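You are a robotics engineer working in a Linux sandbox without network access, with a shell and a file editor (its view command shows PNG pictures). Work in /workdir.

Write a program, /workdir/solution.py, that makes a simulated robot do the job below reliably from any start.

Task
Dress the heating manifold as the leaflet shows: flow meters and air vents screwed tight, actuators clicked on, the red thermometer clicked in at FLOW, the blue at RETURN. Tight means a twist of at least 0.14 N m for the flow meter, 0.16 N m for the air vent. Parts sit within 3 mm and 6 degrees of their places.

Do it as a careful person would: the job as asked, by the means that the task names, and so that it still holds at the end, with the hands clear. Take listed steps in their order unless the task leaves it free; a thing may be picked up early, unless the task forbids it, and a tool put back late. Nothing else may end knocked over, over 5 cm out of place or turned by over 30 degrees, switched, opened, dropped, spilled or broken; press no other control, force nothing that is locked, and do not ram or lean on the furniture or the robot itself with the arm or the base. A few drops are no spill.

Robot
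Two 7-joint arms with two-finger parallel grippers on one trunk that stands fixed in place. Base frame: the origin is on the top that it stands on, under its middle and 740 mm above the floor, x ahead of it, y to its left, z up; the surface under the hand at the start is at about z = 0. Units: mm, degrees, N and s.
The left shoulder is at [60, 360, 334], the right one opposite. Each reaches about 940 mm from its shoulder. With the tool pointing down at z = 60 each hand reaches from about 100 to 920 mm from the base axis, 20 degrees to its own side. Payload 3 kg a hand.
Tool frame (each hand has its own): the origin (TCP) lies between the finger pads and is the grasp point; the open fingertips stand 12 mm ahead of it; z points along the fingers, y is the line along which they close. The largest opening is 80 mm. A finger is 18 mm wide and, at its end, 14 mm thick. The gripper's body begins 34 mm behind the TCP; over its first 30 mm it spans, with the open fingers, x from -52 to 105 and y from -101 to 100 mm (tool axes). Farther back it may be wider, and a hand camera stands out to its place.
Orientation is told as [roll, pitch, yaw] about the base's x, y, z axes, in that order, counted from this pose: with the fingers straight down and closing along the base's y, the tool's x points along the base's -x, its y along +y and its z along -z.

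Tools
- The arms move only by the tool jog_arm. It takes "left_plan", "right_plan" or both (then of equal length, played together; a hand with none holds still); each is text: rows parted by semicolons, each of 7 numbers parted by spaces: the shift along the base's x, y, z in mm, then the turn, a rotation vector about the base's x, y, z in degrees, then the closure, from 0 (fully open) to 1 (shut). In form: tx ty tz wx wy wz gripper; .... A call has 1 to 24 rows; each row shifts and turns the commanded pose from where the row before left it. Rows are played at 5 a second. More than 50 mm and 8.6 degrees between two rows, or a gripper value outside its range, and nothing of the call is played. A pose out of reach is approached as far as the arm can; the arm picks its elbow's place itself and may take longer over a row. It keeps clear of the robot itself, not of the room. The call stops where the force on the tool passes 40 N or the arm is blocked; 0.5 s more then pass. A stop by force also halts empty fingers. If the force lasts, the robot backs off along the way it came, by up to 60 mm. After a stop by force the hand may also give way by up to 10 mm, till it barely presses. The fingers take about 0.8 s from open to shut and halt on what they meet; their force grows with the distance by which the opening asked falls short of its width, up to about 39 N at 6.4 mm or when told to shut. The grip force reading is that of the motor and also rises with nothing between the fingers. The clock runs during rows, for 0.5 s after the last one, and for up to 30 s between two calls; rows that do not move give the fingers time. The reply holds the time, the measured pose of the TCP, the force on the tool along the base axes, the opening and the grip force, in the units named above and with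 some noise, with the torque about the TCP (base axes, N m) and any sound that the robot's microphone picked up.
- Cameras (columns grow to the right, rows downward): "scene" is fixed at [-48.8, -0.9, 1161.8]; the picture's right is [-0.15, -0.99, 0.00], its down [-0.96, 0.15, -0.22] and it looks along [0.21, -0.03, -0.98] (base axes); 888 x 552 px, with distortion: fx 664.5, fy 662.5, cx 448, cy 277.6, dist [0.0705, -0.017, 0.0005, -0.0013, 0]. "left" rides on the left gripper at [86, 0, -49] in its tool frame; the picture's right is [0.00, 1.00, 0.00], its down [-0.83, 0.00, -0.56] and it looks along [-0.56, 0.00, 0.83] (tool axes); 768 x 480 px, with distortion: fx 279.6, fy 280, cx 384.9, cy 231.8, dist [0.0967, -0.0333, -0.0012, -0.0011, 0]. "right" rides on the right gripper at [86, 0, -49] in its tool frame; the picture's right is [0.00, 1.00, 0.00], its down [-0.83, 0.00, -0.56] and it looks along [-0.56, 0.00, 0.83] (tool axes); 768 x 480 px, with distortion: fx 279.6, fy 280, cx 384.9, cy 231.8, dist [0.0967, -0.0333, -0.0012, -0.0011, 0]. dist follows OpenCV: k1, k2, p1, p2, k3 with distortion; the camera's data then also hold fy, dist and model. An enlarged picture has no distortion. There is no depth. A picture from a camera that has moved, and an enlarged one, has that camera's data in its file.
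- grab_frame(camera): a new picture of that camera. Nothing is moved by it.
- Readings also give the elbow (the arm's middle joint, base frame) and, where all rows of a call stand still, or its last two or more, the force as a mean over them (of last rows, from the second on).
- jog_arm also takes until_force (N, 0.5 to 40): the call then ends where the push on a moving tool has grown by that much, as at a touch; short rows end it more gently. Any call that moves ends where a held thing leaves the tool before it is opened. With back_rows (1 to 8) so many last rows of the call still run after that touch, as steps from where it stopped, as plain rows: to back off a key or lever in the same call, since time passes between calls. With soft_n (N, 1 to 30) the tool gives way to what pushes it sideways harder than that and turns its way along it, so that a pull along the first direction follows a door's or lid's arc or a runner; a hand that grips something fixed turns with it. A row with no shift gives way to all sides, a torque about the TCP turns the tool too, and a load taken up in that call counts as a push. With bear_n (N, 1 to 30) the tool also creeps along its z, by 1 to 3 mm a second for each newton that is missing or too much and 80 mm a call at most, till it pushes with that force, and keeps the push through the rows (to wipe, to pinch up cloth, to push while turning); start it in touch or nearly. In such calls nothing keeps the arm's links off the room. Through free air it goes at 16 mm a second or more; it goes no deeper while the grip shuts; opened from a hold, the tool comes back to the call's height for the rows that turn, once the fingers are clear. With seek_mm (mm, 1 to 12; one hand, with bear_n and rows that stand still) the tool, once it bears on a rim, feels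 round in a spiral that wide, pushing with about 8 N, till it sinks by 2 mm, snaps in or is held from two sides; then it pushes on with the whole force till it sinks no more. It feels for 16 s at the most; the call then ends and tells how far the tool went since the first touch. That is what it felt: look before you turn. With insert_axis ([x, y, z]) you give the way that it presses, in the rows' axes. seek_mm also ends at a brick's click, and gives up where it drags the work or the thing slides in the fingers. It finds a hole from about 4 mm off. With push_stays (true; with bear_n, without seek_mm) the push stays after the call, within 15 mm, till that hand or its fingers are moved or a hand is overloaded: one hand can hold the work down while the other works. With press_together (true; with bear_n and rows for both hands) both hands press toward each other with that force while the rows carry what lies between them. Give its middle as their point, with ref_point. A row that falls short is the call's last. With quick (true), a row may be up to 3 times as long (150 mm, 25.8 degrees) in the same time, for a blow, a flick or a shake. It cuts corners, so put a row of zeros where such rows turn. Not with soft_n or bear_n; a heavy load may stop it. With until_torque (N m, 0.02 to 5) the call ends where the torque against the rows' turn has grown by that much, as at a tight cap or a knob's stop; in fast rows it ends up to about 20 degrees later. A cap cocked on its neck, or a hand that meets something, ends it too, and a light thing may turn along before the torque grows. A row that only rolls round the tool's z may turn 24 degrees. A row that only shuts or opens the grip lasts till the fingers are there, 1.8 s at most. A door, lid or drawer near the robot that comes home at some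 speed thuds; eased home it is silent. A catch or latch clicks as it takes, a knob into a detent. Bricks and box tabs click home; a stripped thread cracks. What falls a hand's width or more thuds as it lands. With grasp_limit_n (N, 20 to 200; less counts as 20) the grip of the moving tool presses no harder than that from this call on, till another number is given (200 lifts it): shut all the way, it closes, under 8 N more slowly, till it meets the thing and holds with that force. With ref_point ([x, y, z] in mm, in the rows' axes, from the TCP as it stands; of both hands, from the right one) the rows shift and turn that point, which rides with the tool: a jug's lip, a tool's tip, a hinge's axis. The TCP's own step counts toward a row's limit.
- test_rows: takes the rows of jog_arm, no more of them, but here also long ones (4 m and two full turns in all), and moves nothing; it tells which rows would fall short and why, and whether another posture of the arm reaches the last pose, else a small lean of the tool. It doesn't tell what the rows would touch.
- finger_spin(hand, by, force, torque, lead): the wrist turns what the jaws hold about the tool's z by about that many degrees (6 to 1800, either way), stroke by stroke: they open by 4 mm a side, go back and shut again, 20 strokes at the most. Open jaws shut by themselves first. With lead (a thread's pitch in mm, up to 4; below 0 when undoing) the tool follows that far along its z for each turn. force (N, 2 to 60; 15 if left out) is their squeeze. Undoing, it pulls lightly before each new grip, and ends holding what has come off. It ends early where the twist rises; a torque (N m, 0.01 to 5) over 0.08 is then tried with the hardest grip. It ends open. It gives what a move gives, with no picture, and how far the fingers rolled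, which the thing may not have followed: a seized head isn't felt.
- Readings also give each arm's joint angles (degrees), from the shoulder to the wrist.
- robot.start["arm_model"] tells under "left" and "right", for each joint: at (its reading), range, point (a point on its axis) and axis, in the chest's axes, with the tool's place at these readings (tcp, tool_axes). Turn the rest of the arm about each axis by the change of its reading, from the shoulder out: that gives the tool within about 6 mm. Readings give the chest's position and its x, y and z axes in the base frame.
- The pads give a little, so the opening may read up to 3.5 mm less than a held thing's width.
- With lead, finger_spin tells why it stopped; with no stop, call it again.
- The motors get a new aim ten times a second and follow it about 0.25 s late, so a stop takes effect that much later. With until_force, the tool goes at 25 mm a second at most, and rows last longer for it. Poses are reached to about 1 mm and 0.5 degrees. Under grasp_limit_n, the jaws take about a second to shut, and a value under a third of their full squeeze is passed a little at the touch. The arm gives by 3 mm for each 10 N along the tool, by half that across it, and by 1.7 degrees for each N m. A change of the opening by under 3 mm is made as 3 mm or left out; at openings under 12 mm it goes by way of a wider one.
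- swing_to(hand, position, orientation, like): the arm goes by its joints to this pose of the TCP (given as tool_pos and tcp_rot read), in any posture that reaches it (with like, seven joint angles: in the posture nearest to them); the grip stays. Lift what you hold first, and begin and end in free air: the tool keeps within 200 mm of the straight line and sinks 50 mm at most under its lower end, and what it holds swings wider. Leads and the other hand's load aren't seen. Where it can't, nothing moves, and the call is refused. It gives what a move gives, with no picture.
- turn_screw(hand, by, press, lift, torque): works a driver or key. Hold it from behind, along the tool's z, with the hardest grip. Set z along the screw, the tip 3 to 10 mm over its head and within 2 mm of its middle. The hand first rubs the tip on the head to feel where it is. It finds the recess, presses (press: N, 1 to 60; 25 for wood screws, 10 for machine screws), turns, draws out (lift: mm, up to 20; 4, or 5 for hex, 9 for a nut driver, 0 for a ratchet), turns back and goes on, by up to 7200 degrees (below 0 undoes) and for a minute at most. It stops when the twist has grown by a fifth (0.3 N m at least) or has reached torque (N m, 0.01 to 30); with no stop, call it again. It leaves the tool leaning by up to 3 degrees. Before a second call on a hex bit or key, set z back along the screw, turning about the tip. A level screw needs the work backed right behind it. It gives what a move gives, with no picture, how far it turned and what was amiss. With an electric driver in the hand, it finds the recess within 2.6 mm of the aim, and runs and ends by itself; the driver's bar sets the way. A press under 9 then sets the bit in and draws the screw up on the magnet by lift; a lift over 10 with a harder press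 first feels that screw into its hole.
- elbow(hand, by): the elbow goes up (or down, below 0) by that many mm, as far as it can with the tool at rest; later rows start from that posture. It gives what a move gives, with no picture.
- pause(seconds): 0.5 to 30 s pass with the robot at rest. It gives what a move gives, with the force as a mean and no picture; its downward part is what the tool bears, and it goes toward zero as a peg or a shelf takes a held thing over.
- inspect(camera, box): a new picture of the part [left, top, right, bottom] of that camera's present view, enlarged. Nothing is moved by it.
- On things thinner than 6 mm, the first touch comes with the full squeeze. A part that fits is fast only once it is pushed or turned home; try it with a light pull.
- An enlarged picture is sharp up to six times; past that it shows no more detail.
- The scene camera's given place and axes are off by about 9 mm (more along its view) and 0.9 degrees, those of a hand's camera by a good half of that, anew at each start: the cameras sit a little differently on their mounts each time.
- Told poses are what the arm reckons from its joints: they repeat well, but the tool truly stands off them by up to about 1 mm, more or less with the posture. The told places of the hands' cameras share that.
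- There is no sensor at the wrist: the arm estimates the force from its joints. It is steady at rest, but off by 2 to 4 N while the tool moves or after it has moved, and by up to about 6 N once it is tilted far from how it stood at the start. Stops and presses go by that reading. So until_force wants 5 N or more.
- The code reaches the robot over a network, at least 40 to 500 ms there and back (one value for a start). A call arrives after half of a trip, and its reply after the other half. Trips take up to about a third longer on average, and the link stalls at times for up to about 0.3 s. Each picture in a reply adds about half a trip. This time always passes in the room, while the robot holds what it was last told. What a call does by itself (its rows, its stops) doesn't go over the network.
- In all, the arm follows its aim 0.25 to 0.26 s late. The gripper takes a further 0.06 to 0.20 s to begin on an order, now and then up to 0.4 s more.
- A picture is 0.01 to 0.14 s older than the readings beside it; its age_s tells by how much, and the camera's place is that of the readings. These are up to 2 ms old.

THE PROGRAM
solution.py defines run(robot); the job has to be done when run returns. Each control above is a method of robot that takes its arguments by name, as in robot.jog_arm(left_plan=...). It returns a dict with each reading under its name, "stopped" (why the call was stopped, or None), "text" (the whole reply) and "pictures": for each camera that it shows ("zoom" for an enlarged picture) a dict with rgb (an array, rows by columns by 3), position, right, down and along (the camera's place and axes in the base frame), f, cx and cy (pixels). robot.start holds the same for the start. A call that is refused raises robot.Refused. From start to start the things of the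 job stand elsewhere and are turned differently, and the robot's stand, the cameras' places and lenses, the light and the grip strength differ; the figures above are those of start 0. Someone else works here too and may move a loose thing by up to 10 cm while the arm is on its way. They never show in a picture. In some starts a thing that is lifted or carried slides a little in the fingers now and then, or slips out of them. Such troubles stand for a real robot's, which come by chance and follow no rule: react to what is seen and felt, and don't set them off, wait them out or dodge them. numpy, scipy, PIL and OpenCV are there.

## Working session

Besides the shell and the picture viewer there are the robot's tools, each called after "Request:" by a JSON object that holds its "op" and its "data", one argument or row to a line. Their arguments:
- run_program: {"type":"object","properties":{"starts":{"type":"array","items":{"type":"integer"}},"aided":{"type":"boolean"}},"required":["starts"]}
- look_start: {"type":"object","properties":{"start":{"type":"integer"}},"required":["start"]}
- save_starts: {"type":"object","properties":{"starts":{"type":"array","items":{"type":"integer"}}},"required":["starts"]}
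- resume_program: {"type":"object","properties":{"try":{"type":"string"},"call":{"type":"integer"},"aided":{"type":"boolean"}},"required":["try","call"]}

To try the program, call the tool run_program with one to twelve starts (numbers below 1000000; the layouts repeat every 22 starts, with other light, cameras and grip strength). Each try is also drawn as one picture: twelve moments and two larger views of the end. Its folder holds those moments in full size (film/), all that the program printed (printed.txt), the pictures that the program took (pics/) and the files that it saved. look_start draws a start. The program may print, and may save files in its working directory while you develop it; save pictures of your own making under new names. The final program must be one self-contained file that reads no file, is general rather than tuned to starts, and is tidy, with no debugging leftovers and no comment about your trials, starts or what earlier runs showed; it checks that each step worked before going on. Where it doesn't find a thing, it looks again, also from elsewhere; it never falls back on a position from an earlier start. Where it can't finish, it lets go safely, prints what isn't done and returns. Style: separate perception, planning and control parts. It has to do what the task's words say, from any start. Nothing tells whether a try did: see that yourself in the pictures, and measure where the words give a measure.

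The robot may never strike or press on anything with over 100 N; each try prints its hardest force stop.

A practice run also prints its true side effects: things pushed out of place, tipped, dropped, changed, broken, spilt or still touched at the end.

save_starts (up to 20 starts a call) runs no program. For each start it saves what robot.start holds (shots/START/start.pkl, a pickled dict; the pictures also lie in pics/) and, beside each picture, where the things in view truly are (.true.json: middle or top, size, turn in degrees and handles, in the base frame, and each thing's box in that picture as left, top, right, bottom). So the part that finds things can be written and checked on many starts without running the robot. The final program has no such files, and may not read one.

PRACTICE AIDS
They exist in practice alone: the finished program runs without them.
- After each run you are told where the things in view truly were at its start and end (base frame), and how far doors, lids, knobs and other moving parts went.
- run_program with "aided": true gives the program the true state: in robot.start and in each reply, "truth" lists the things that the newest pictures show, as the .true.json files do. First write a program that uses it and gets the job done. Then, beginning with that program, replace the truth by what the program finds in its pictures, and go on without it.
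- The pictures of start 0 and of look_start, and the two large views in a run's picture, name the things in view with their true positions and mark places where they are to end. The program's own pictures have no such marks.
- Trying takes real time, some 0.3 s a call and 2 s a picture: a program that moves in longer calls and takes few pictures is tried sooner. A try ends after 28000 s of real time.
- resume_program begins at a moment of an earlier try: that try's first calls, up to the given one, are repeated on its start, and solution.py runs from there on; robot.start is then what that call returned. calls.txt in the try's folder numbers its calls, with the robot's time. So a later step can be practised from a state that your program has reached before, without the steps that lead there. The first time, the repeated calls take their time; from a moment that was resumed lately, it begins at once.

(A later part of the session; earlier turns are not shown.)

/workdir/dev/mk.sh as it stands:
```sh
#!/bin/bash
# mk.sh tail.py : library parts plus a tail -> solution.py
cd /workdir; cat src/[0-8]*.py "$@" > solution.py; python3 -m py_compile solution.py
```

```bash
cd /workdir && cat src/10_shapes.py src/70_crew.py
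```

```text
# ======================================================================================
# What the things look like
# ======================================================================================

BRASS, RED, BLUE, PALE, PLAIN = range(5)


class Lathe:
    """A solid of revolution. Its outline lists (radius, height, colour of the face that follows),
    from the underside outward, up the wall and inward across the top."""

    CELL = 0.2

    def __init__(self, outline):
        self.rh = np.array([corner[:2] for corner in outline], float)
        self.colours = np.array([corner[2] for corner in outline])
        self.radius, self.height = self.rh.max(0)
        self.core = np.zeros((int(self.height / self.CELL) + 8, int(self.radius / self.CELL) + 8), np.uint8)
        cv2.fillPoly(self.core, [np.int32(np.round(self.rh / self.CELL + [0, 3]))], 1)
        self.core = cv2.erode(self.core, np.ones((3, 3), np.uint8))
        self.step = np.roll(self.rh, -1, 0) - self.rh
        self.length = np.linalg.norm(self.step, axis=1)
        self.normal = unit(self.step[:, ::-1] * [1, -1])

    def middle(self, pose):
        return pose.at(self.height / 2)

    def _in_sight(self, points, eye):
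        """Which points the solid itself does not hide; all in its own frame."""
        reach = np.arange(0.8, np.hypot(self.height, 2 * self.radius), 1.3)
        probe = points[:, None] + unit(eye - points)[:, None] * reach[:, None]
        col = np.clip(np.hypot(probe[..., 0], probe[..., 1]) / self.CELL + 0.5, 0, self.core.shape[1] - 1)
        row = np.clip(probe[..., 2] / self.CELL + 3.5, 0, self.core.shape[0] - 1)
        return ~self.core[row.astype(int), col.astype(int)].any(1)

    @staticmethod
    def _points(r, h, phi):
        return np.stack(np.broadcast_arrays(r * np.cos(phi), r * np.sin(phi), h), -1).reshape(-1, 3)

    def edges(self, pose, eye, spacing):
        """Points and tangents of the rims and the silhouette that are seen from eye."""
        eye = pose.local(eye)
        toward, away = np.arctan2(eye[1], eye[0]), max(np.hypot(*eye[:2]), 1e-6)
        points, tangents = [], []
        for (r, h), (dr, dh), (nr, nh), length in zip(self.rh, self.step, self.normal, self.length):
            if r > 0:
                count = max(8, int(2 * np.pi * r / spacing))
                phi = toward + 2 * np.pi * np.arange(count) / count
                points.append(self._points(r, h, phi))
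                tangents.append(self._points(1.0, 0.0, phi + np.pi / 2))
            grazing = (nr * r - nh * (eye[2] - h)) / (nr * away) if nr > 0.1 else 2
            if abs(grazing) < 1 and r + dr > 0:
                count = max(1, int(length / spacing))
                t = (np.arange(count) + 0.5) / count
                for phi in toward + np.arccos(grazing) * np.array([1, -1]):
                    points.append(self._points(r + t * dr, h + t * dh, phi))
                    tangents.append(self._points(np.full(count, dr / length), dh / length, phi))
        points, tangents = np.vstack(points), np.vstack(tangents)
        seen = self._in_sight(points, eye)
        return pose(points[seen]), tangents[seen] @ pose.R.T

    def skin(self, pose, eye, spacing):
        """Points on the coloured faces that are seen from eye, their colours and their apparent areas.
        A pale face counts for less unless it looks up, since it takes on the colour of the table."""
        eye = pose.local(eye)
        points, colours, areas = [], [], []
        for (r, h), (dr, dh), (nr, nh), length, colour in zip(self.rh, self.step, self.normal, self.length,
                                                              self.colours):
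            if colour == PLAIN or r + dr / 2 <= 0:
                continue
            rows, count = max(1, int(length / spacing)), max(8, int(2 * np.pi * (r + dr / 2) / spacing))
            t, phi = grid((np.arange(rows) + 0.5) / rows, 2 * np.pi * np.arange(count) / count).T
            face = self._points(r + t * dr, h + t * dh, phi)
            normals = self._points(nr, nh, phi)
            facing = np.sum(normals * unit(eye - face), 1)
            front = facing > 0.25
            if colour == PALE:
                facing *= ramp(normals @ pose.R[2], -0.25, 0.5) + 1e-3
            points.append(face[front])
            colours.append(np.full(front.sum(), colour))
            areas.append((facing * length / rows * 2 * np.pi * (r + t * dr) / count)[front])
        points = np.vstack(points)
        seen = self._in_sight(points, eye)
        return pose(points[seen]), np.concatenate(colours)[seen], np.concatenate(areas)[seen]


class Kind(Lathe):
    """One sort of part. Besides standing on its foot it may rest with its axis at the given tilts, the likeliest first.
    It is searched for by its marks: a colour, the height at which there is most of it and its radius there."""

    def __init__(self, name, count, outline, hull, marks, tilts):
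        super().__init__(outline)
        self.name, self.count, self.marks, self.tilts = name, count, marks, tilts
        self.grey = marks[0][0] == PALE
        self.solids = [Solid.rod(low * UP, high * UP, radius) for radius, low, high in hull]

    def resting(self, place, heading=0.0, tilt=0.0):
        """The pose with the middle of the part over a place, and its lowest point at the level of that place."""
        axis = direction(heading, tilt)
        foot = np.array(place, float) - axis * self.height / 2
        foot[2] = place[2] + np.max(self.rh @ [np.hypot(*axis[:2]), -axis[2]])
        return Pose.along(foot, axis)

    def settled(self, tilt):
        """The tilt at which the part comes to rest when it is let go at a tilt."""
        return min((0.0, *self.tilts), key=lambda rest: abs(rest - tilt))


def thermometer(name, colour):
    return Kind(name, 1, [(0, 0, PLAIN), (4, 0, PALE), (4, 18, colour), (20, 18, colour), (20, 30.5, colour),
                          (18.5, 32, colour), (16.5, 32, PALE), (0, 32, PLAIN)],
                hull=[(4, 0, 18), (20, 18, 32)], marks=[(colour, 28, 20)], tilts=(48.4, 90.0, 180.0))


METER = Kind("flow meter", 4, [(0, 12, PLAIN), (8.5, 12, PLAIN), (8.5, 0, BRASS), (12, 0, BRASS), (12, 20, BRASS),
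                               (10, 22, BRASS), (8, 22, PALE), (8, 34.7, PLAIN), (8, 38, PALE), (8, 54, PALE),
                               (6, 56, PALE), (0, 56, PLAIN)],
             hull=[(12, 0, 22), (8, 22, 56)], marks=[(BRASS, 11, 12)], tilts=(96.7,))
VENT = Kind("air vent", 2, [(0, 12, PLAIN), (9, 12, PLAIN), (9, 0, BRASS), (13.5, 0, BRASS), (13.5, 14, BRASS),
                            (16, 16.3, BRASS), (16, 42, BRASS), (13, 46, BRASS), (5, 46, PLAIN), (5, 54, PLAIN),
                            (0, 54, PLAIN)],
            hull=[(16, 0, 46), (5, 46, 54)], marks=[(BRASS, 24, 16)], tilts=(90.0, 180.0))
COLLAR = Kind("locking collar", 4, [(12.6, 0, PLAIN), (17, 0, RED), (17, 16, RED), (13.8, 16, RED), (12.6, 14.8, RED)],
              hull=[(17, 0, 16)], marks=[(RED, 12, 17)], tilts=(90.0,))
RING = Kind("adapter ring", 4, [(12.4, 0, PLAIN), (16.5, 0, PALE), (16.5, 11, PALE), (13.4, 11, PALE),
                                (12.4, 10, PALE)],
            hull=[(16.5, 0, 11)], marks=[(PALE, 8, 16.5)], tilts=(90.0,))
ACTUATOR = Kind("actuator", 4, [(0, 19, PALE), (17, 19, PALE), (17, 1.5, PALE), (18.5, 0, PALE), (20.5, 0, PALE),
                                (20.5, 46, PALE), (18, 50, PALE), (10.3, 50, BLUE), (10.3, 53, BLUE), (0, 53, PLAIN)],
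                hull=[(20.5, 0, 50), (10, 50, 53)], marks=[(PALE, 25, 20.5), (PALE, 2, 19), (BLUE, 52, 6)],
                tilts=(90.0, 180.0))
DIALS = RED_DIAL, BLUE_DIAL = thermometer("red thermometer", RED), thermometer("blue thermometer", BLUE)
SCREWED, CLICKED = (METER, VENT), (ACTUATOR, *DIALS)
KINDS = (METER, VENT, COLLAR, RED_DIAL, BLUE_DIAL, RING, ACTUATOR)


def stud(radius, height, chamfer):
    return Lathe([(0, 0, PLAIN), (radius, 0, BRASS), (radius, height - chamfer, BRASS),
                  (radius - chamfer, height, BRASS), (0, height, PLAIN)])


class Manifold:
    """The manifold and what stands with it, in a frame on the table under the first RETURN valve."""

    BAR, FLOW, RETURN = 66.5, 90.0, 0.0
    BOARD, RACK = Solid.box((-41, 131), (-255, 110), (-50, 10)), Solid.box((164, 194), (-42, 62), (-50, 24))
    CIRCUITS, VENT_END, WELL_END = (0.0, -50.0, -100.0, -150.0), -215.0, 69.0
    METER_STUD, VENT_STUD, VALVE = stud(7.75, 10.4, 1), stud(8.5, 10.4, 1), stud(12, 12.5, 1.5)
    WELL = Lathe([(4.4, 0, PLAIN), (9, 0, BRASS), (9, 19.6, BRASS), (5.85, 19.6, PLAIN), (4.4, 18.2, PLAIN)])
    MIDDLE = np.array([45.0, -70.0, BAR])

    def __init__(self, pose):
        self.pose = pose

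    def on_bar(self, bar, y, height=0.0):
        return self.pose * Pose([bar, y, self.BAR + height])

    @property
    def fittings(self):
        """The turned brass fittings on the bars, each with its pose."""
        rows = [(self.METER_STUD, self.FLOW, y) for y in self.CIRCUITS]
        rows += [(self.VALVE, self.RETURN, y) for y in self.CIRCUITS]
        for bar in (self.FLOW, self.RETURN):
            rows += [(self.VENT_STUD, bar, self.VENT_END), (self.WELL, bar, self.WELL_END)]
        return [(shape, self.on_bar(bar, y)) for shape, bar, y in rows]

    @cached_property
    def bars(self):
        """The bars and their ball valves, with the room under them."""
        return [solid.moved(self.pose) for bar in (self.FLOW, self.RETURN)
                for solid in (Solid.box((bar - 16, bar + 16), (-238, 101), (10, self.BAR)),
                              Solid.box((bar - 19, bar + 19), (40, 101), (10, self.BAR - 2)))]

    @cached_property
    def solids(self):
        """Bars, brackets, board, the thermometers' rack, the two walls of the corner and the next workplace."""
        brackets = [Solid.box((-24, 114), (y - 8, y + 8), (10, 34)) for y in (32, -182)]
        bounds = [Solid.box((451, 900), (-900, 1500), (-50, 2000)), Solid.box((-900, 900), (-1200, -671), (-50, 2000)),
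                  Solid.box((-400, 460), (790, 1500), (-50, 300))]
        return self.bars + [solid.moved(self.pose) for solid in (*brackets, self.BOARD, self.RACK, *bounds)]

    def ground(self, point):
        """The place under a point where a part would rest: on the board, in a hole of the rack or on the table."""
        local = self.pose.local([[*point[:2], 0]])
        level = 10.0 if self.BOARD.distance(local)[0] < 0 else 6.0 if self.RACK.distance(local)[0] < 0 else 0.0
        return np.array([*point[:2], level])

    def on_table(self, points):
        """Which points lie over the table between the robot's stand and the walls."""
        x, y, _ = np.moveaxis(self.pose.local(points), -1, 0)
        return (points[..., 0] > -20) & (x < 456) & (y > -676) & (y < 780)


class Leaflet:
    """The sloping sheet and its props, in a frame at the middle of its foot with z up the slope."""

    width, height = 420.0, 308.0
    USUAL = Pose([234, -44, 0], turn(30 * EY))
    SHEET = Solid.box((-2, 6), (-width / 2 - 5, width / 2 + 5), (-10, height + 4))
    PROPS = Solid.box((0, 150), (-width / 2 + 75, width / 2 - 75), (-90, height))
    ANYWHERE = Solid.box((-20, 150), (-365, 365), (-90, height + 15))
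    FOOT, RULES = grid([0], span(width / 2 - 10, 15), [0]), grid([0], [-201, 0, 201], np.arange(15, 90, 8))


# The gripper in its tool frame, and the robot's own stand in the base frame.
HAND_CAMERA = Pose([86, 0, -49], np.column_stack([EY, unit([-0.827, 0, -0.562]), unit([-0.562, 0, 0.827])]))
HAND = [Solid.box((-21, 21), (-101, 101), (-108, -34)), Solid.box((-52, -21), (-23, 23), (-82, -45)),
        Solid.box((-12, 12), (-7, 17), (-29, -4)).moved(HAND_CAMERA), Solid.rod([21, 0, -96], [88, 0, -68], 9),
        Solid.rod([0, 0, -108], [0, 0, -210], 50)]
STAND = [Solid.rod([0, 0, -50], [0, 0, 60], 48), Solid.box((-60, 65), (-24, 24), (60, 130)),
         Solid.rod([0, 0, 130], [0, 0, 1300], 30),
         *(solid.moved(Pose([60, y, 0])) for y in (360, -360)
           for solid in (Solid.box((-155, 28), (-95, 95), (-50, 20)), Solid.box((-155, 0), (-75, 75), (0, 130)),
                         Solid.rod(-50 * UP, 70 * UP, 74), Solid.rod(70 * UP, 400 * UP, 64)))]
# Balls that cover an arm from the elbow to the hand: a joint, the way from its point along its own axis and along
# the next one (after the last, the tool's y), and a radius. The forearm ends in a blade that stands out to one side.
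ARM = np.array([(2, -60, 0, 60), (3, -57, 0, 58), (3, 0, 0, 58), (3, 57, 0, 58), (4, -324, 0, 58), (4, -275, 0, 60),
                (4, -220, 0, 58), (4, -145, 12, 52), (4, -70, 8, 54), (4, 0, 0, 55), (4, -180, 48, 45),
                (4, -125, 70, 46), (4, -65, 82, 46), (4, 0, 80, 53), (4, 0, 40, 56), (6, -141, 0, 52),
                (6, -107, 0, 50), (6, -25, 55, 32), (6, -25, -55, 32)])
# The room into which the robot does not let an elbow go, that behind its stand to which no way leads a wrist,
# and that round the arms' bases which it bars to a hand.
TRUNK = Solid.rod(200 * UP, 1300 * UP, 76)
BEHIND = Solid.box((-900, -40), (-130, 130), (0, 430))
KEEP_OUT = [Solid.rod([60, y, -50], [60, y, top], radius)
            for y in (360, -360) for top, radius in ((175, 101), (440, 95))]


def fingers(opening):
    half = opening / 2
    return [Solid.box((-x, x), sorted((side * half, side * (half + thick))), z)
            for side in (1, -1)
            for x, thick, z in ((9, 15, (-6, 12)), (10, 18, (-14, -6)), (10, 22, (-23, -14)), (11, 27, (-34, -23)))]



class Crew:
    """The two arms in their world: moving through free air and looking about."""

    SURVEY = {"left": ((235, 330, 18), (-30, 330, 3), (-50, 120, 3), (170, 110, 3)),
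              "right": ((235, -480, 18), (-20, -480, 3), (-50, -230, 3), (200, -240, 12))}

    def __init__(self, robot):
        self.link = Link(robot)
        self.arms = {side: Arm(self.link, side) for side in HANDS}
        self.world = World({side: arm.chain for side, arm in self.arms.items()})
        self.doubted, self.swings = [], itertools.cycle((45, -45, 0))

    def note_postures(self):
        self.world.joints = {side: arm.joints for side, arm in self.arms.items()}

    def body(self, arm):
        hand = hand_points(round(arm.width))
        return np.vstack([hand, load_points(arm.load.part.kind, arm.load.held)]) if arm.load else hand

    def travel(self, arm, goal):
        """Goes to a posture through free air. Where the way is blocked, it turns back and takes another."""
        shunned = []
        while len(shunned) < 3:
            self.note_postures()
            stops = Router(self.world, arm.side, self.body(arm), shunned).route(arm.joints, goal)
            if stops is None:
                break
            try:
                for q in stops:
                    behind = arm.joints
                    arm.swing(q)
                return
            except OutOfReach:
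                blocked = arm.joints
            if np.abs(blocked - behind).max() > 3:
                with suppress(OutOfReach):
                    arm.swing(behind)
            if np.abs(blocked - goal).max() < 12:
                break
            shunned.append(blocked + 15 * unit(q - blocked))
        raise OutOfReach(f"the {arm.side} arm finds no free way")

    def park(self, arm):
        goal = self.world.parked(arm.side)
        if np.abs(arm.joints - goal).max() > 8:
            self.travel(arm, goal)

    def screens(self, arm):
        """What may hide things from a hand camera, besides the parts."""
        self.note_postures()
        return self.world.furniture() + self.world.arm_solids(other(arm.side), 18)

    def face(self, arm, target, distance, heading, lean):
        """Brings a hand camera to look at a point; tells whether it got there."""
        self.note_postures()
        options = vantages(self.world, arm.side, target, distance, heading, lean, self.body(arm))
        for q in itertools.islice(options, 3):
            try:
                self.travel(arm, q)
            except Trouble:
                continue
            arm.jog([STILL])
            return True
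        return False

    def take_turn(self, arm):
        """Gives the table to one arm."""
        self.park(self.arms[other(arm.side)])

    def _sweep(self, arm, heading=0):
        """Wide pictures of this arm's half of the table."""
        self.take_turn(arm)
        return [arm.picture(self.screens(arm)) for x, y, lean in self.SURVEY[arm.side]
                if self.face(arm, self.world.manifold.pose([x, y, 0]), 330, heading, lean)]

    def _circle(self, arm, offset=0):
        """Wide and enlarged pictures of the manifold from three sides."""
        wide, close = [], []
        middle, way = self.world.manifold.pose(Manifold.MIDDLE), 1 if arm.side == "right" else -1
        for heading, radius in ((0, 125), (90, 160), (170, 125)):
            if self.face(arm, middle, 250, way * (heading + offset), 24):
                wide.append(arm.picture(self.screens(arm)))
                close.append(arm.close_up(middle, radius, self.screens(arm)))
        return wide, close

    def _spot_manifold(self):
        """Finds the manifold roughly: in the scene camera, with the arms out of the way if need be, else by hand."""
        scene = View(self.link.robot.start["pictures"]["scene"], Camera())
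        learn_table(scene.camera, [scene])
        if manifold := find_manifold([scene]):
            return manifold
        for arm in self.arms.values():
            self.park(arm)
        scene = View(self.link("grab_frame", camera="scene")["pictures"]["scene"], scene.camera)
        if manifold := find_manifold([scene]):
            return manifold
        for arm in self.arms.values():
            self.take_turn(arm)
            if self.face(arm, np.array([350.0, 0, 0]), 450, 0, 20):
                view = arm.picture(self.screens(arm))
                learn_table(arm.camera, [view])
                if manifold := find_manifold([view]):
                    return manifold
        raise Trouble("the manifold is nowhere to be seen")

    def _calibrate(self, arm, wide, close, rough):
        """Calibrates a hand camera; while the result does not match the pictures, more are added from other sides."""
        arm.manifold = calibrate(arm.camera, wide + close, rough)
        for offset in (35, -35):
            if outline_match(close, arm.manifold) >= 0.7:
                break
            self.take_turn(arm)
            for views, more in zip((wide, close), self._circle(arm, offset)):
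                views += more
            arm.manifold = calibrate(arm.camera, wide + close, arm.manifold)

    def survey(self):
        """Finds the manifold, the leaflet and the parts, and calibrates both hand cameras on the manifold."""
        world, wide, close = self.world, {}, {}
        world.manifold = self._spot_manifold()
        for side, arm in self.arms.items():
            sweep, (circle, close[side]) = self._sweep(arm), self._circle(arm)
            wide[side] = sweep + circle
            learn_table(arm.camera, wide[side])
        rough = find_manifold(sum(wide.values(), [])) or world.manifold
        for side, arm in self.arms.items():
            self._calibrate(arm, wide[side], close[side], rough)
        left, right = (arm.manifold.pose for arm in self.arms.values())
        world.manifold = Manifold(flat_pose(*(left.p + right.p)[:2] / 2, heading_of(left.R[:, 0] + right.R[:, 0])))
        world.leaflet = find_leaflet(sum(wide.values(), []), world.manifold)
        world.surveyed = True
        self._recount([view.behind(world.furniture()) for side in HANDS for view in wide[side] + close[side]])

    def _recount(self, views, middle=None, reach=(385, 730)):
        """Forgets the loose parts that the pictures show to be gone, and notes those that were missing."""
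        world = self.world
        middle = world.manifold.pose([75, 52, 0]) if middle is None else middle
        world.parts = [part for part in world.parts if part.seated or not is_gone(views, part.kind, part.pose)]
        for _, kind, pose in find_parts(views, world.manifold, world.missing(), middle, reach, world.things()):
            doubts = sum(part.kind is kind and np.linalg.norm(part.middle - kind.middle(pose)) < 8
                         for part in self.doubted)
            if kind in world.missing() and doubts < 2:
                world.parts.append(Part(kind, pose))

    def doubt(self, part):
        """A close look did not show a part where it was thought to be."""
        self.world.parts.remove(part)
        self.doubted.append(Part(part.kind, part.pose))

    def search_near(self, first, point):
        """Looks from two sides at the table round a point; if need be from farther off, or with the other arm."""
        point = np.r_[point[:2], 0]
        for arm, distance in itertools.product((first, self.arms[other(first.side)]), (260, 400)):
            self.take_turn(arm)
            heading = heading_of(point - arm.chain.shoulder)
            if views := [arm.picture(self.screens(arm)) for swing in (-45, 45)
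                         if self.face(arm, point, distance, heading + swing, 12)]:
                self._recount(views, point, (170, 170))
                return

    def search_everywhere(self):
        """Looks over the whole table, from other sides each time."""
        swing = next(self.swings)
        self._recount([view for arm in self.arms.values()
                       for view in self._sweep(arm, swing) + self._circle(arm, swing)[0]])
```

```bash
cd /workdir && export OMP_NUM_THREADS=1 OPENBLAS_NUM_THREADS=1 && cat dev/closeups.py | head -50; cat dev/jm.py; cat dev/eval_grey.py; python3 dev/jm.py 064_start97 832; cp v/m.png v/m1.png;  python3 dev/jm.py 064_start96 861; cp v/m.png v/m2.png
```

```text
# closeups.py RUNS: scores of the first close-up of each move on a grey part
exec(open('/workdir/dev/st.py').read())
def cases(run):
    d=glob.glob(f'/workdir/runs/{run}*')[0]; L=open(d+'/log.txt').read().split('\n'); wid=80; mv=None
    calls=[int(l.split()[0]) for l in open(d+'/calls.txt') if l.split() and l.split()[-1] in('inspect','grab_frame')]
    fs=sorted((f for f in glob.glob(d+'/pics/*.png') if '/000_' not in f),key=lambda f:int(os.path.basename(f).split('_')[0]))
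    if len(fs)!=len(calls): return
    first=True
    for i,l in enumerate(L):
        if m:=re.search(r' w ([\d.]+) q7',l): wid=float(m[1])
        if m:=re.match(r'\[(\d+)\] MOVE .* (left|right) .*?\[(.*?)\] tilt',l): mv=(0 if first else int(m[1]),m[2],np.array(m[3].split(),float)); first=False
        elif mv and (m:=re.match(r'\[(\d+)\]   locate_resting .* s=([\d.]+)',l)):
            try: w,A=state(run,mv[0])
            except Exception as e: mv=None; continue
            D=pickle.load(open(d+(f'/state{mv[0]:04d}.pkl' if mv[0] else '/world.pkl'),'rb')); c=Camera(); e=D['cams'][mv[1]]; c.error=Pose(*e[:2]); c.table=e[2]
            part=min(w.parts,key=lambda p:np.linalg.norm(p.middle-mv[2]))
            v=load(fs[calls.index(int(m[1]))],c,w.furniture()+[s for p in w.parts if p is not part for s in p.solids],wid)
            yield int(m[1]),w,part,v,float(m[2]),any('not where' in x for x in L[i+1:i+3]); mv=None
if __name__=='__main__':
  for run in sys.argv[1:]:
    for call,w,part,v,s,lost in cases(run):
        k=part.kind
        if not k.grey and not lost and s>.6: continue
        def sc(p):
            pose,s=locate_resting(v,k,p,w.manifold); return '%.2f c%.2f e%.2f f%.2f'%(s,colour_match(v,k,pose,IN_PLACE)[0][0],edge_match(v,k,pose,IN_PLACE,.5)[0],edge_match(v,k,pose,IN_PLACE,.3)[0])
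        t=round(angle_between(part.pose.axis,UP)); o=f'{run} {call} {k.name} {t} {"LOST" if lost else "ok"} {sc(part.pose)}'
        if k is ACTUATOR: o+=' | flip '+sc(k.resting(w.manifold.ground(part.middle),heading_of(-part.pose.axis),180-t))
        print(o,flush=True)
import sys,glob,cv2,numpy as np
d=glob.glob('/workdir/runs/'+sys.argv[1]+'*')[0]; fs=sorted(glob.glob(d+'/o*.jpg'))
if len(sys.argv)>2: fs=[f for f in fs if any((a.isdigit() and int(f.split('/o')[-1][:4])==int(a)) or (not a.isdigit() and '-' not in a and a in f.split('/')[-1]) or ('-' in a and int(a.split('-')[0])<=int(f.split('/o')[-1][:4])<=int(a.split('-')[1])) for a in sys.argv[2:])]
fs=fs[:24]; cols=min(len(fs),4 if len(fs)<=12 else 6); w=min(500,1560//cols); h=w*480//600; M=np.zeros((h*-(-len(fs)//cols),w*cols,3),'u1')
for k,f in enumerate(fs):
    i=cv2.resize(cv2.imread(f)[:,84:684],(w,h),interpolation=cv2.INTER_AREA); cv2.putText(i,f.split('/')[-1][1:-4],(2,12),0,.45,(255,255,0),1); M[k//cols*h:k//cols*h+h,k%cols*w:k%cols*w+w]=i
cv2.imwrite('/workdir/v/m.png',M)
# eval_grey.py RUNPREFIX...: scores of the grey parts in the surveys of logged runs, and of the best false finds
exec(open('/workdir/dev/st.py').read())
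from multiprocessing import Pool
def one(run):
    w,W=survey_views(run); W=[v.behind(w.furniture()) for v in W]; t=time.time()
    known=[p for p in w.parts if p.kind.grey]
    F=find_parts(W,w.manifold,[RING,ACTUATOR],w.manifold.pose([75,52,0]),(385,730),w.things(known)); o=f'{run} {time.time()-t:.0f}s'
    for k in (RING,ACTUATOR):
        o+=' | '; L=[f for f in F if f[1] is k]; used=set()
        for s,_,p in L:
            n=min((q for q in known if q.kind is k),key=lambda q:np.linalg.norm(q.middle-k.middle(p)))
            ok=np.linalg.norm(n.middle-k.middle(p))<5
            o+=(' %d'%(s*100)+('' if angle_between(n.pose.axis,p.axis)<10 else '/a%d'%angle_between(n.pose.axis,p.axis))) if ok else ' (%d t%d@%d,%d)'%(s*100,angle_between(p.axis,UP),*k.middle(p)[:2])
            if ok: used.add(n)
        if len(used)<4: o+=' MISSING'
    return o
cv2.setNumThreads(1)
runs=sorted(os.path.basename(d) for a in sys.argv[1:] for d in glob.glob('/workdir/runs/'+a+'*'))
with Pool(2) as p:
    for o in p.imap(one,runs): print(o,flush=True)
```

```bash
cd /workdir && python3 -c "
import cv2,numpy as np
a=cv2.imread('v/m1.png');b=cv2.imread('v/m2.png');print(a.shape,b.shape);cv2.imwrite('v/m.png',np.hstack([a,b]))"; grep -n "^\[83[0-9]\]\|^\[84[0-9]\]" runs/064_start97/log.txt | grep -v " q7" | head -20;  grep -n "^\[85[5-9]\]\|^\[86[0-9]\]" runs/064_start96/log.txt | grep -v " q7" | head
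```

```text
(400, 500, 3) (400, 500, 3)
822:[832]   locate_resting actuator d=[-4.1  0.6  0. ] ang=179.6 s=0.73
823:[832] TROUBLE the actuator lies otherwise than expected
829:[839] RECOUNT gone [] new [] missing [] cpu 140
830:[839] MOVE actuator ^ right h35 t70 s0 r0 [ 498.2 -467.9   20.5] tilt 90 -> [ 580.  -500.    26.5] cost 0.3 0.6 cpu 143
835:[844]   locate_resting actuator d=[0.5 1.1 0. ] ang=0.2 s=0.83
850:[861]   locate_resting actuator d=[-4.4  2.3  0. ] ang=179.4 s=0.80
851:[861] TROUBLE the actuator lies otherwise than expected
857:[868] RECOUNT gone [] new [] missing [] cpu 125
858:[868] MOVE actuator ^ left h35 t70 s0 r15 [ 318.4 -440.2   20.5] tilt 90 -> [480.  300.   26.5] cost 1.1 0.4 cpu 126
```

View /workdir/v/m.png

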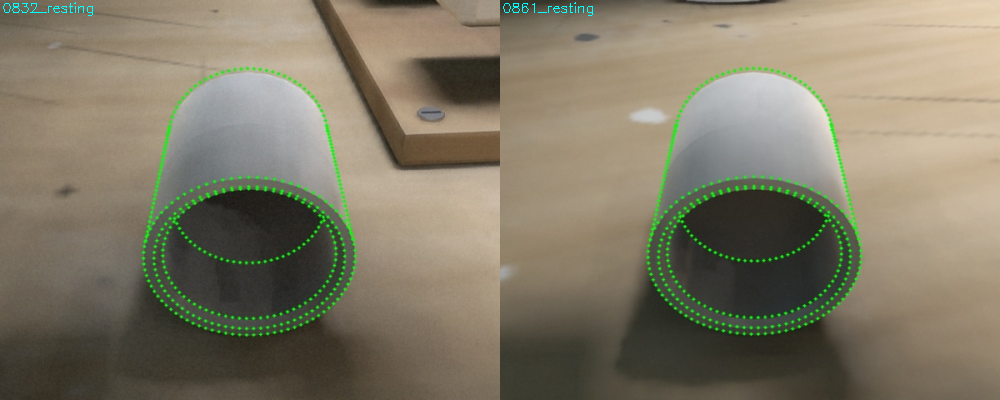

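```bash
cd /workdir && dev/mk.sh dev/log.py dev/t_job.py && cat dev/lg.sh
```

```text
#!/bin/bash
# lg.sh RUN [pattern] : the gist of a run's log
grep -E "${2:-MOVE|TROUBLE|TIGHT|RECOUNT|REFUSED|stopped|heard}" /workdir/runs/$1*/log.txt | sed -E 's/; the commanded pose.*//; s/np.float64//g' | cut -c1-${3:-200}
```

Request:
{"op": "run_program", "data": {
  "starts": [110,112,113,115,116]
}}

```text
start 110: the program ran to its end; ended at 2416 s after 1259 calls; force stops 0; side effects: none; picture: runs/071_start110/film.png
truly, at the start (base frame, mm): locking collar middle [149.0, 119.0, 8.0], turned 125.0 degrees; adapter ring middle [254.0, -422.0, 6.0], turned 124.0 degrees; locking collar middle [90.0, 160.0, 8.0], turned -8.0 degrees; adapter ring middle [172.0, -166.0, 6.0], turned -134.0 degrees; locking collar middle [213.0, 142.0, 8.0], turned -172.0 degrees; adapter ring middle [585.0, -314.0, 6.0], turned 143.0 degrees; locking collar middle [177.0, 25.0, 8.0], turned -61.0 degrees; adapter ring middle [294.0, -322.0, 6.0], turned -150.0 degrees; flow meter middle [353.0, 126.0, 11.0], turned 136.0 degrees; valve actuator middle [368.0, -325.0, 27.0], turned -66.0 degrees; flow meter middle [213.0, 209.0, 11.0], turned -69.0 degrees; valve actuator middle [377.0, -410.0, 21.0], turned -35.0 degrees; flow meter middle [454.0, 182.0, 11.0], turned 139.0 degrees; valve actuator middle [478.0, -328.0, 21.0], turned -125.0 degrees; flow meter middle [328.0, 299.0, 11.0], turned -170.0 degrees; valve actuator middle [515.0, -504.0, 21.0], turned -98.0 degrees
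truly, at the end (base frame, mm): locking collar middle [375.0, -115.0, 74.0], turned -141.0 degrees; adapter ring middle [285.0, -166.0, 72.0], turned -6.0 degrees; locking collar middle [375.0, -166.0, 74.0], turned -48.0 degrees; locking collar middle [376.0, -65.0, 74.0], turned 154.0 degrees; locking collar middle [375.0, -15.0, 74.0], turned -150.0 degrees; flow meter middle [375.0, -115.0, 94.0], turned -99.0 degrees; valve actuator middle [285.0, -15.0, 93.0], turned 30.0 degrees; flow meter middle [375.0, -65.0, 94.0], turned -106.0 degrees; valve actuator middle [285.0, -65.0, 93.0], turned 62.0 degrees; flow meter middle [375.0, -165.0, 94.0], turned 22.0 degrees; valve actuator middle [697.0, 164.0, 20.0], turned -83.0 degrees; flow meter middle [375.0, -15.0, 94.0], turned -126.0 degrees; valve actuator middle [285.0, -115.0, 93.0], turned 132.0 degrees; air vent middle [375.0, -230.0, 93.0], turned 146.0 degrees; red thermometer middle [375.0, 54.0, 84.0], turned -84.0 degrees; air vent middle [285.0, -230.0, 93.0], turned -34.0 degrees
Trying again: the flow meter slipped out of the fingers.
Trying again: the flow meter slipped out of the fingers.
Trying again: the air vent is not where it was expected.
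Trying again: the air vent slipped out of the fingers.
Trying again: the actuator slipped out of the fingers.
Giving up there is no actuator that the arms can get at
Not done: fitting the actuator 4.
calls 1258 t 2416.0 cpu 353

start 112: the program ran to its end; ended at 2349 s after 1046 calls; force stops 0; side effects: none; picture: runs/071_start112/film.png
truly, at the start (base frame, mm): locking collar middle [285.0, 201.0, 8.0], turned 41.0 degrees; adapter ring middle [182.0, -540.0, 6.0], turned 145.0 degrees; locking collar middle [176.0, -33.0, 8.0], turned 33.0 degrees; adapter ring middle [324.0, -466.0, 6.0], turned -85.0 degrees; locking collar middle [171.0, -163.0, 8.0], turned 88.0 degrees; adapter ring middle [158.0, -252.0, 6.0], turned 19.0 degrees; locking collar middle [117.0, 198.0, 8.0], turned 152.0 degrees; adapter ring middle [436.0, -235.0, 6.0], turned -11.0 degrees; flow meter middle [290.0, 112.0, 11.0], turned 57.0 degrees; valve actuator middle [252.0, -410.0, 21.0], turned 106.0 degrees; flow meter middle [515.0, 206.0, 11.0], turned 55.0 degrees; valve actuator middle [321.0, -590.0, 21.0], turned -18.0 degrees; flow meter middle [388.0, 115.0, 11.0], turned 127.0 degrees; valve actuator middle [546.0, -407.0, 21.0], turned -149.0 degrees; flow meter middle [400.0, 239.0, 11.0], turned 170.0 degrees; valve actuator middle [453.0, -417.0, 21.0], turned -80.0 degrees
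truly, at the end (base frame, mm): locking collar middle [375.0, -65.0, 74.0], turned 59.0 degrees; adapter ring middle [285.0, -165.0, 72.0], turned 55.0 degrees; locking collar middle [375.0, -115.0, 74.0], turned 52.0 degrees; adapter ring middle [285.0, -116.0, 72.0], turned 56.0 degrees; locking collar middle [376.0, -164.0, 74.0], turned -81.0 degrees; adapter ring middle [285.0, -215.0, 72.0], turned 119.0 degrees; locking collar middle [375.0, -214.0, 74.0], turned 135.0 degrees; adapter ring middle [285.0, -65.0, 72.0], turned 100.0 degrees; flow meter middle [375.0, -215.0, 94.0], turned 159.0 degrees; valve actuator middle [285.0, -165.0, 93.0], turned -52.0 degrees; flow meter middle [375.0, -65.0, 94.0], turned -90.0 degrees; valve actuator middle [285.0, -115.0, 93.0], turned 92.0 degrees; flow meter middle [375.0, -165.0, 94.0], turned -58.0 degrees; valve actuator middle [285.0, -215.0, 93.0], turned 22.0 degrees; flow meter middle [375.0, -115.0, 94.0], turned 37.0 degrees; valve actuator middle [285.0, -65.0, 93.0], turned 7.0 degrees
Trying again: the flow meter slipped out of the fingers.
The manifold is dressed.
calls 1043 t 2348.5 cpu 295

start 113: the program ran to its end; ended at 1892 s after 906 calls; force stops 0; side effects: none; picture: runs/071_start113/film.png
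truly, at the start (base frame, mm): locking collar middle [289.0, 329.0, 8.0], turned -180.0 degrees; adapter ring middle [210.0, 62.0, 6.0], turned 77.0 degrees; locking collar middle [394.0, 364.0, 8.0], turned -179.0 degrees; locking collar middle [198.0, 137.0, 8.0], turned -4.0 degrees; adapter ring middle [549.0, -264.0, 6.0], turned 72.0 degrees; locking collar middle [476.0, 386.0, 8.0], turned 14.0 degrees; flow meter middle [351.0, 287.0, 28.0], turned -122.0 degrees; valve actuator middle [361.0, -185.0, 27.0], turned -114.0 degrees; flow meter middle [231.0, 361.0, 11.0], turned -114.0 degrees; valve actuator middle [329.0, -353.0, 21.0], turned 56.0 degrees; flow meter middle [447.0, 311.0, 28.0], turned -55.0 degrees; valve actuator middle [449.0, -216.0, 21.0], turned -90.0 degrees; flow meter middle [286.0, 379.0, 28.0], turned -85.0 degrees; valve actuator middle [442.0, -301.0, 21.0], turned 44.0 degrees; air vent middle [474.0, 0.0, 16.0], turned 45.0 degrees; red thermometer middle [465.0, 107.0, 22.0], turned -90.0 degrees
truly, at the end (base frame, mm): locking collar middle [375.0, 34.0, 74.0], turned 108.0 degrees; adapter ring middle [285.0, 86.0, 72.0], turned 117.0 degrees; locking collar middle [375.0, 85.0, 74.0], turned 169.0 degrees; locking collar middle [374.0, -14.0, 74.0], turned 25.0 degrees; adapter ring middle [285.0, 135.0, 72.0], turned -168.0 degrees; locking collar middle [375.0, 135.0, 74.0], turned -105.0 degrees; adapter ring middle [285.0, -15.0, 72.0], turned -130.0 degrees; flow meter middle [375.0, 135.0, 94.0], turned 171.0 degrees; valve actuator middle [285.0, 135.0, 93.0], turned -156.0 degrees; flow meter middle [375.0, -15.0, 94.0], turned 125.0 degrees; valve actuator middle [285.0, 85.0, 93.0], turned -56.0 degrees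; flow meter middle [375.0, 85.0, 94.0], turned -176.0 degrees; valve actuator middle [285.0, -15.0, 93.0], turned 32.0 degrees; flow meter middle [375.0, 35.0, 94.0], turned -157.0 degrees; valve actuator middle [285.0, 35.0, 93.0], turned 112.0 degrees; air vent middle [285.0, -80.0, 93.0], turned -146.0 degrees
The manifold is dressed.
calls 906 t 1891.9 cpu 209

start 115: the program ran to its end; ended at 2276 s after 1096 calls; force stops 0; side effects: none; picture: runs/071_start115/film.png
truly, at the start (base frame, mm): locking collar middle [77.0, 241.0, 8.0], turned 19.0 degrees; adapter ring middle [190.0, -63.0, 6.0], turned 35.0 degrees; locking collar middle [214.0, 336.0, 8.0], turned -160.0 degrees; adapter ring middle [213.0, -248.0, 6.0], turned 145.0 degrees; locking collar middle [561.0, 159.0, 8.0], turned -147.0 degrees; adapter ring middle [454.0, -497.0, 6.0], turned 129.0 degrees; locking collar middle [174.0, 107.0, 8.0], turned 153.0 degrees; flow meter middle [365.0, 119.0, 11.0], turned -28.0 degrees; valve actuator middle [236.0, -361.0, 21.0], turned 171.0 degrees; flow meter middle [363.0, 265.0, 11.0], turned 68.0 degrees; valve actuator middle [328.0, -356.0, 21.0], turned -165.0 degrees; flow meter middle [336.0, 192.0, 28.0], turned -56.0 degrees; valve actuator middle [411.0, -312.0, 27.0], turned -90.0 degrees; flow meter middle [548.0, 230.0, 11.0], turned 148.0 degrees; valve actuator middle [333.0, -519.0, 21.0], turned 109.0 degrees; air vent middle [487.0, -130.0, 27.0], turned -85.0 degrees
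truly, at the end (base frame, mm): locking collar middle [375.0, -165.0, 74.0], turned 9.0 degrees; adapter ring middle [285.0, -115.0, 72.0], turned 155.0 degrees; locking collar middle [374.0, -64.0, 74.0], turned 79.0 degrees; adapter ring middle [285.0, -66.0, 72.0], turned -164.0 degrees; locking collar middle [375.0, -115.0, 74.0], turned 111.0 degrees; adapter ring middle [285.0, -15.0, 72.0], turned -110.0 degrees; locking collar middle [375.0, -15.0, 74.0], turned 109.0 degrees; adapter ring middle [286.0, -165.0, 72.0], turned 156.0 degrees; flow meter middle [375.0, -165.0, 94.0], turned -32.0 degrees; valve actuator middle [285.0, -65.0, 93.0], turned -89.0 degrees; flow meter middle [375.0, -65.0, 94.0], turned 10.0 degrees; valve actuator middle [285.0, -115.0, 93.0], turned -39.0 degrees; flow meter middle [375.0, -15.0, 94.0], turned -61.0 degrees; valve actuator middle [285.0, -15.0, 93.0], turned 156.0 degrees; flow meter middle [375.0, -115.0, 94.0], turned 158.0 degrees; valve actuator middle [285.0, -165.0, 93.0], turned 35.0 degrees
Trying again: the locking collar is not where it was expected.
The manifold is dressed.
calls 1094 t 2276.3 cpu 282

start 116: the program ran to its end; ended at 2443 s after 1234 calls; force stops 0; side effects: none; picture: runs/071_start116/film.png
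truly, at the start (base frame, mm): locking collar middle [271.0, 183.0, 8.0], turned -132.0 degrees; adapter ring middle [218.0, -197.0, 6.0], turned 80.0 degrees; locking collar middle [129.0, -29.0, 8.0], turned -137.0 degrees; adapter ring middle [485.0, -348.0, 6.0], turned 91.0 degrees; locking collar middle [141.0, -169.0, 8.0], turned 72.0 degrees; adapter ring middle [361.0, -531.0, 6.0], turned 59.0 degrees; locking collar middle [331.0, 244.0, 8.0], turned 1.0 degrees; adapter ring middle [194.0, -414.0, 6.0], turned -143.0 degrees; flow meter middle [399.0, 84.0, 28.0], turned -106.0 degrees; valve actuator middle [386.0, -430.0, 27.0], turned -90.0 degrees; flow meter middle [254.0, 107.0, 11.0], turned 4.0 degrees; valve actuator middle [446.0, -448.0, 21.0], turned -33.0 degrees; flow meter middle [347.0, 115.0, 11.0], turned -81.0 degrees; valve actuator middle [584.0, -403.0, 21.0], turned -144.0 degrees; flow meter middle [445.0, 206.0, 11.0], turned -112.0 degrees; valve actuator middle [538.0, -506.0, 21.0], turned -79.0 degrees
truly, at the end (base frame, mm): locking collar middle [376.0, -65.0, 74.0], turned -145.0 degrees; adapter ring middle [285.0, -215.0, 72.0], turned -141.0 degrees; locking collar middle [375.0, -165.0, 74.0], turned 136.0 degrees; locking collar middle [375.0, -216.0, 74.0], turned -88.0 degrees; locking collar middle [374.0, -115.0, 74.0], turned 19.0 degrees; adapter ring middle [285.0, -165.0, 72.0], turned 175.0 degrees; flow meter middle [375.0, -65.0, 94.0], turned -112.0 degrees; valve actuator middle [285.0, -65.0, 93.0], turned -72.0 degrees; flow meter middle [375.0, -215.0, 94.0], turned 17.0 degrees; valve actuator middle [285.0, -165.0, 93.0], turned 14.0 degrees; flow meter middle [375.0, -165.0, 94.0], turned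 161.0 degrees; valve actuator middle [285.0, -215.0, 93.0], turned 175.0 degrees; flow meter middle [375.0, -115.0, 94.0], turned 42.0 degrees; valve actuator middle [285.0, -115.0, 93.0], turned 62.0 degrees; air vent middle [285.0, -280.0, 93.0], turned 178.0 degrees; red thermometer middle [375.0, 4.0, 84.0], turned 158.0 degrees
Trying again: the flow meter slipped out of the fingers.
Trying again: the flow meter slipped out of the fingers.
Trying again: the flow meter slipped out of the fingers.
Trying again: the flow meter slipped out of the fingers.
Trying again: the flow meter slipped out of the fingers.
Trying again: the fingers did not close on the locking collar.
Trying again: the adapter ring slipped out of the fingers.
Trying again: the actuator slipped out of the fingers.
The manifold is dressed.
calls 1233 t 2442.8 cpu 315
```

```bash
cd /workdir && dev/lg.sh 071_start110 "MOVE|TROUBLE|RECOUNT|REFUSED|stopped|heard" 220 | tail -25; ls runs/071_start110 | grep -v "^o0\|state"
```

```text
[751] MOVE adapter ring 1 left h14 t0 s0 r0 [ 171.5 -165.7    5.5] tilt 0 -> [285.1 -14.3  72. ] cost 0.7 0.6 cpu 230
[773] MOVE adapter ring 2 left h14 t0 s0 r0 [ 293.4 -321.3    5.5] tilt 0 -> [285.1 -64.3  72. ] cost 2.3 0.7 cpu 232
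[797] MOVE adapter ring ^ right h16.3 t55 s0 r0 [ 585.3 -314.2    5.5] tilt 0 -> [ 380.  -550.     5.5] cost 0.4 0.6 cpu 237
[819] MOVE adapter ring 3 right h14 t0 s0 r0 [ 379.6 -550.     5.5] tilt 0 -> [ 285.2 -114.3   72. ] cost 0.0 1.3 cpu 239
[842] MOVE adapter ring ^ right h16.3 t55 s0 r0 [ 254.2 -421.6    5.5] tilt 0 -> [380.  250.    5.5] cost 0.7 0.6 cpu 247
[866] MOVE adapter ring 4 left h14 t0 s0 r0 [380.  250.3   5.5] tilt 0 -> [ 285.3 -164.3   72. ] cost 0.3 0.7 cpu 249
[889] MOVE actuator 1 left h38 t0 s0 r0 [ 369.2 -325.2   26.5] tilt 0 -> [285.1 -14.3  93. ] cost 0.2 0.1 cpu 251
[911] * jog_arm l {'bear_n': 24, 'soft_n': 4} t=1919 [284.2 -15.5 104.2] F [-2.8  0.  23.1] w 40.5 q7 -84.1 T 0.03 heard: snap
[914] MOVE actuator ^ right h35 t70 s0 r0 [ 377.7 -409.3   20.5] tilt 90 -> [ 330.  -550.    26.5] cost 0.5 0.3 cpu 253
[932] * jog_arm r {'until_force': 12} t=1954 [ 328.1 -550.3   36.4] F [-5.4  1.6  1.6] w 40.0 q7 -7.6 T 0.23 stopped in row 2 (right hand): the force on the tool changed by as much as was asked
[935] MOVE actuator 2 right h38 t0 s0 r0 [ 327.7 -550.1   26.5] tilt 0 -> [285.1 -64.3  93. ] cost 0.7 0.0 cpu 255
[960] * jog_arm r {'bear_n': 16, 'soft_n': 4} t=1995 [285.3 -63.9 104.6] F [-1.3  0.8 15.1] w 40.2 q7 -19.1 T 0.14 heard: snap
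[963] MOVE actuator ^ left h35 t70 s0 r0 [ 478.9 -328.1   20.5] tilt 90 -> [480.  300.   26.5] cost 0.6 0.3 cpu 258
[989] MOVE actuator 3 left h38 t0 s0 r0 [479.  299.7  26.5] tilt 0 -> [ 285.2 -114.3   93. ] cost 0.1 0.0 cpu 260
[1003] * swing_to l  t=2067 [462.7 133.1 202.7] F [-0.6  0.3  0.6] w 0.0 q7 -6.4 T 0.05 heard: thud | stopped (left hand): the held thing left the tool
[1003] TROUBLE the actuator slipped out of the fingers
[1010] RECOUNT gone [] new [] missing ['actuator'] cpu 273
[1060] RECOUNT gone [] new [('actuator', [697.0, 166.0, 20.0], 90)] missing [] cpu 315
[1060] MOVE actuator ^ right h35 t70 s0 r0 [ 515.6 -503.7   20.5] tilt 90 -> [ 480.  -500.    26.5] cost 0.5 0.6 cpu 315
[1080] MOVE actuator 3 right h38 t0 s0 r0 [ 479.8 -502.9   26.5] tilt 0 -> [ 285.2 -114.3   93. ] cost 0.0 0.6 cpu 317
[1102] * jog_arm r {'bear_n': 16, 'soft_n': 4} t=2222 [ 285.2 -114.1  104.6] F [-5.5 -0.8 12.3] w 40.0 q7 -44.5 T 0.27 heard: snap
[1156] RECOUNT gone [] new [] missing [] cpu 328
[1206] RECOUNT gone [] new [] missing [] cpu 337
[1257] RECOUNT gone [] new [] missing [] cpu 346
[1257] TROUBLE there is no actuator that the arms can get at
calls.txt
film
film.png
log.txt
o1066_resting.jpg
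o1075_held.jpg
o1080_resting.jpg
o1087_resting.jpg
o1097_held.jpg
o1098_guide.jpg
o1105_fitted.jpg
pics
printed.txt
solution.py
world.pkl
```

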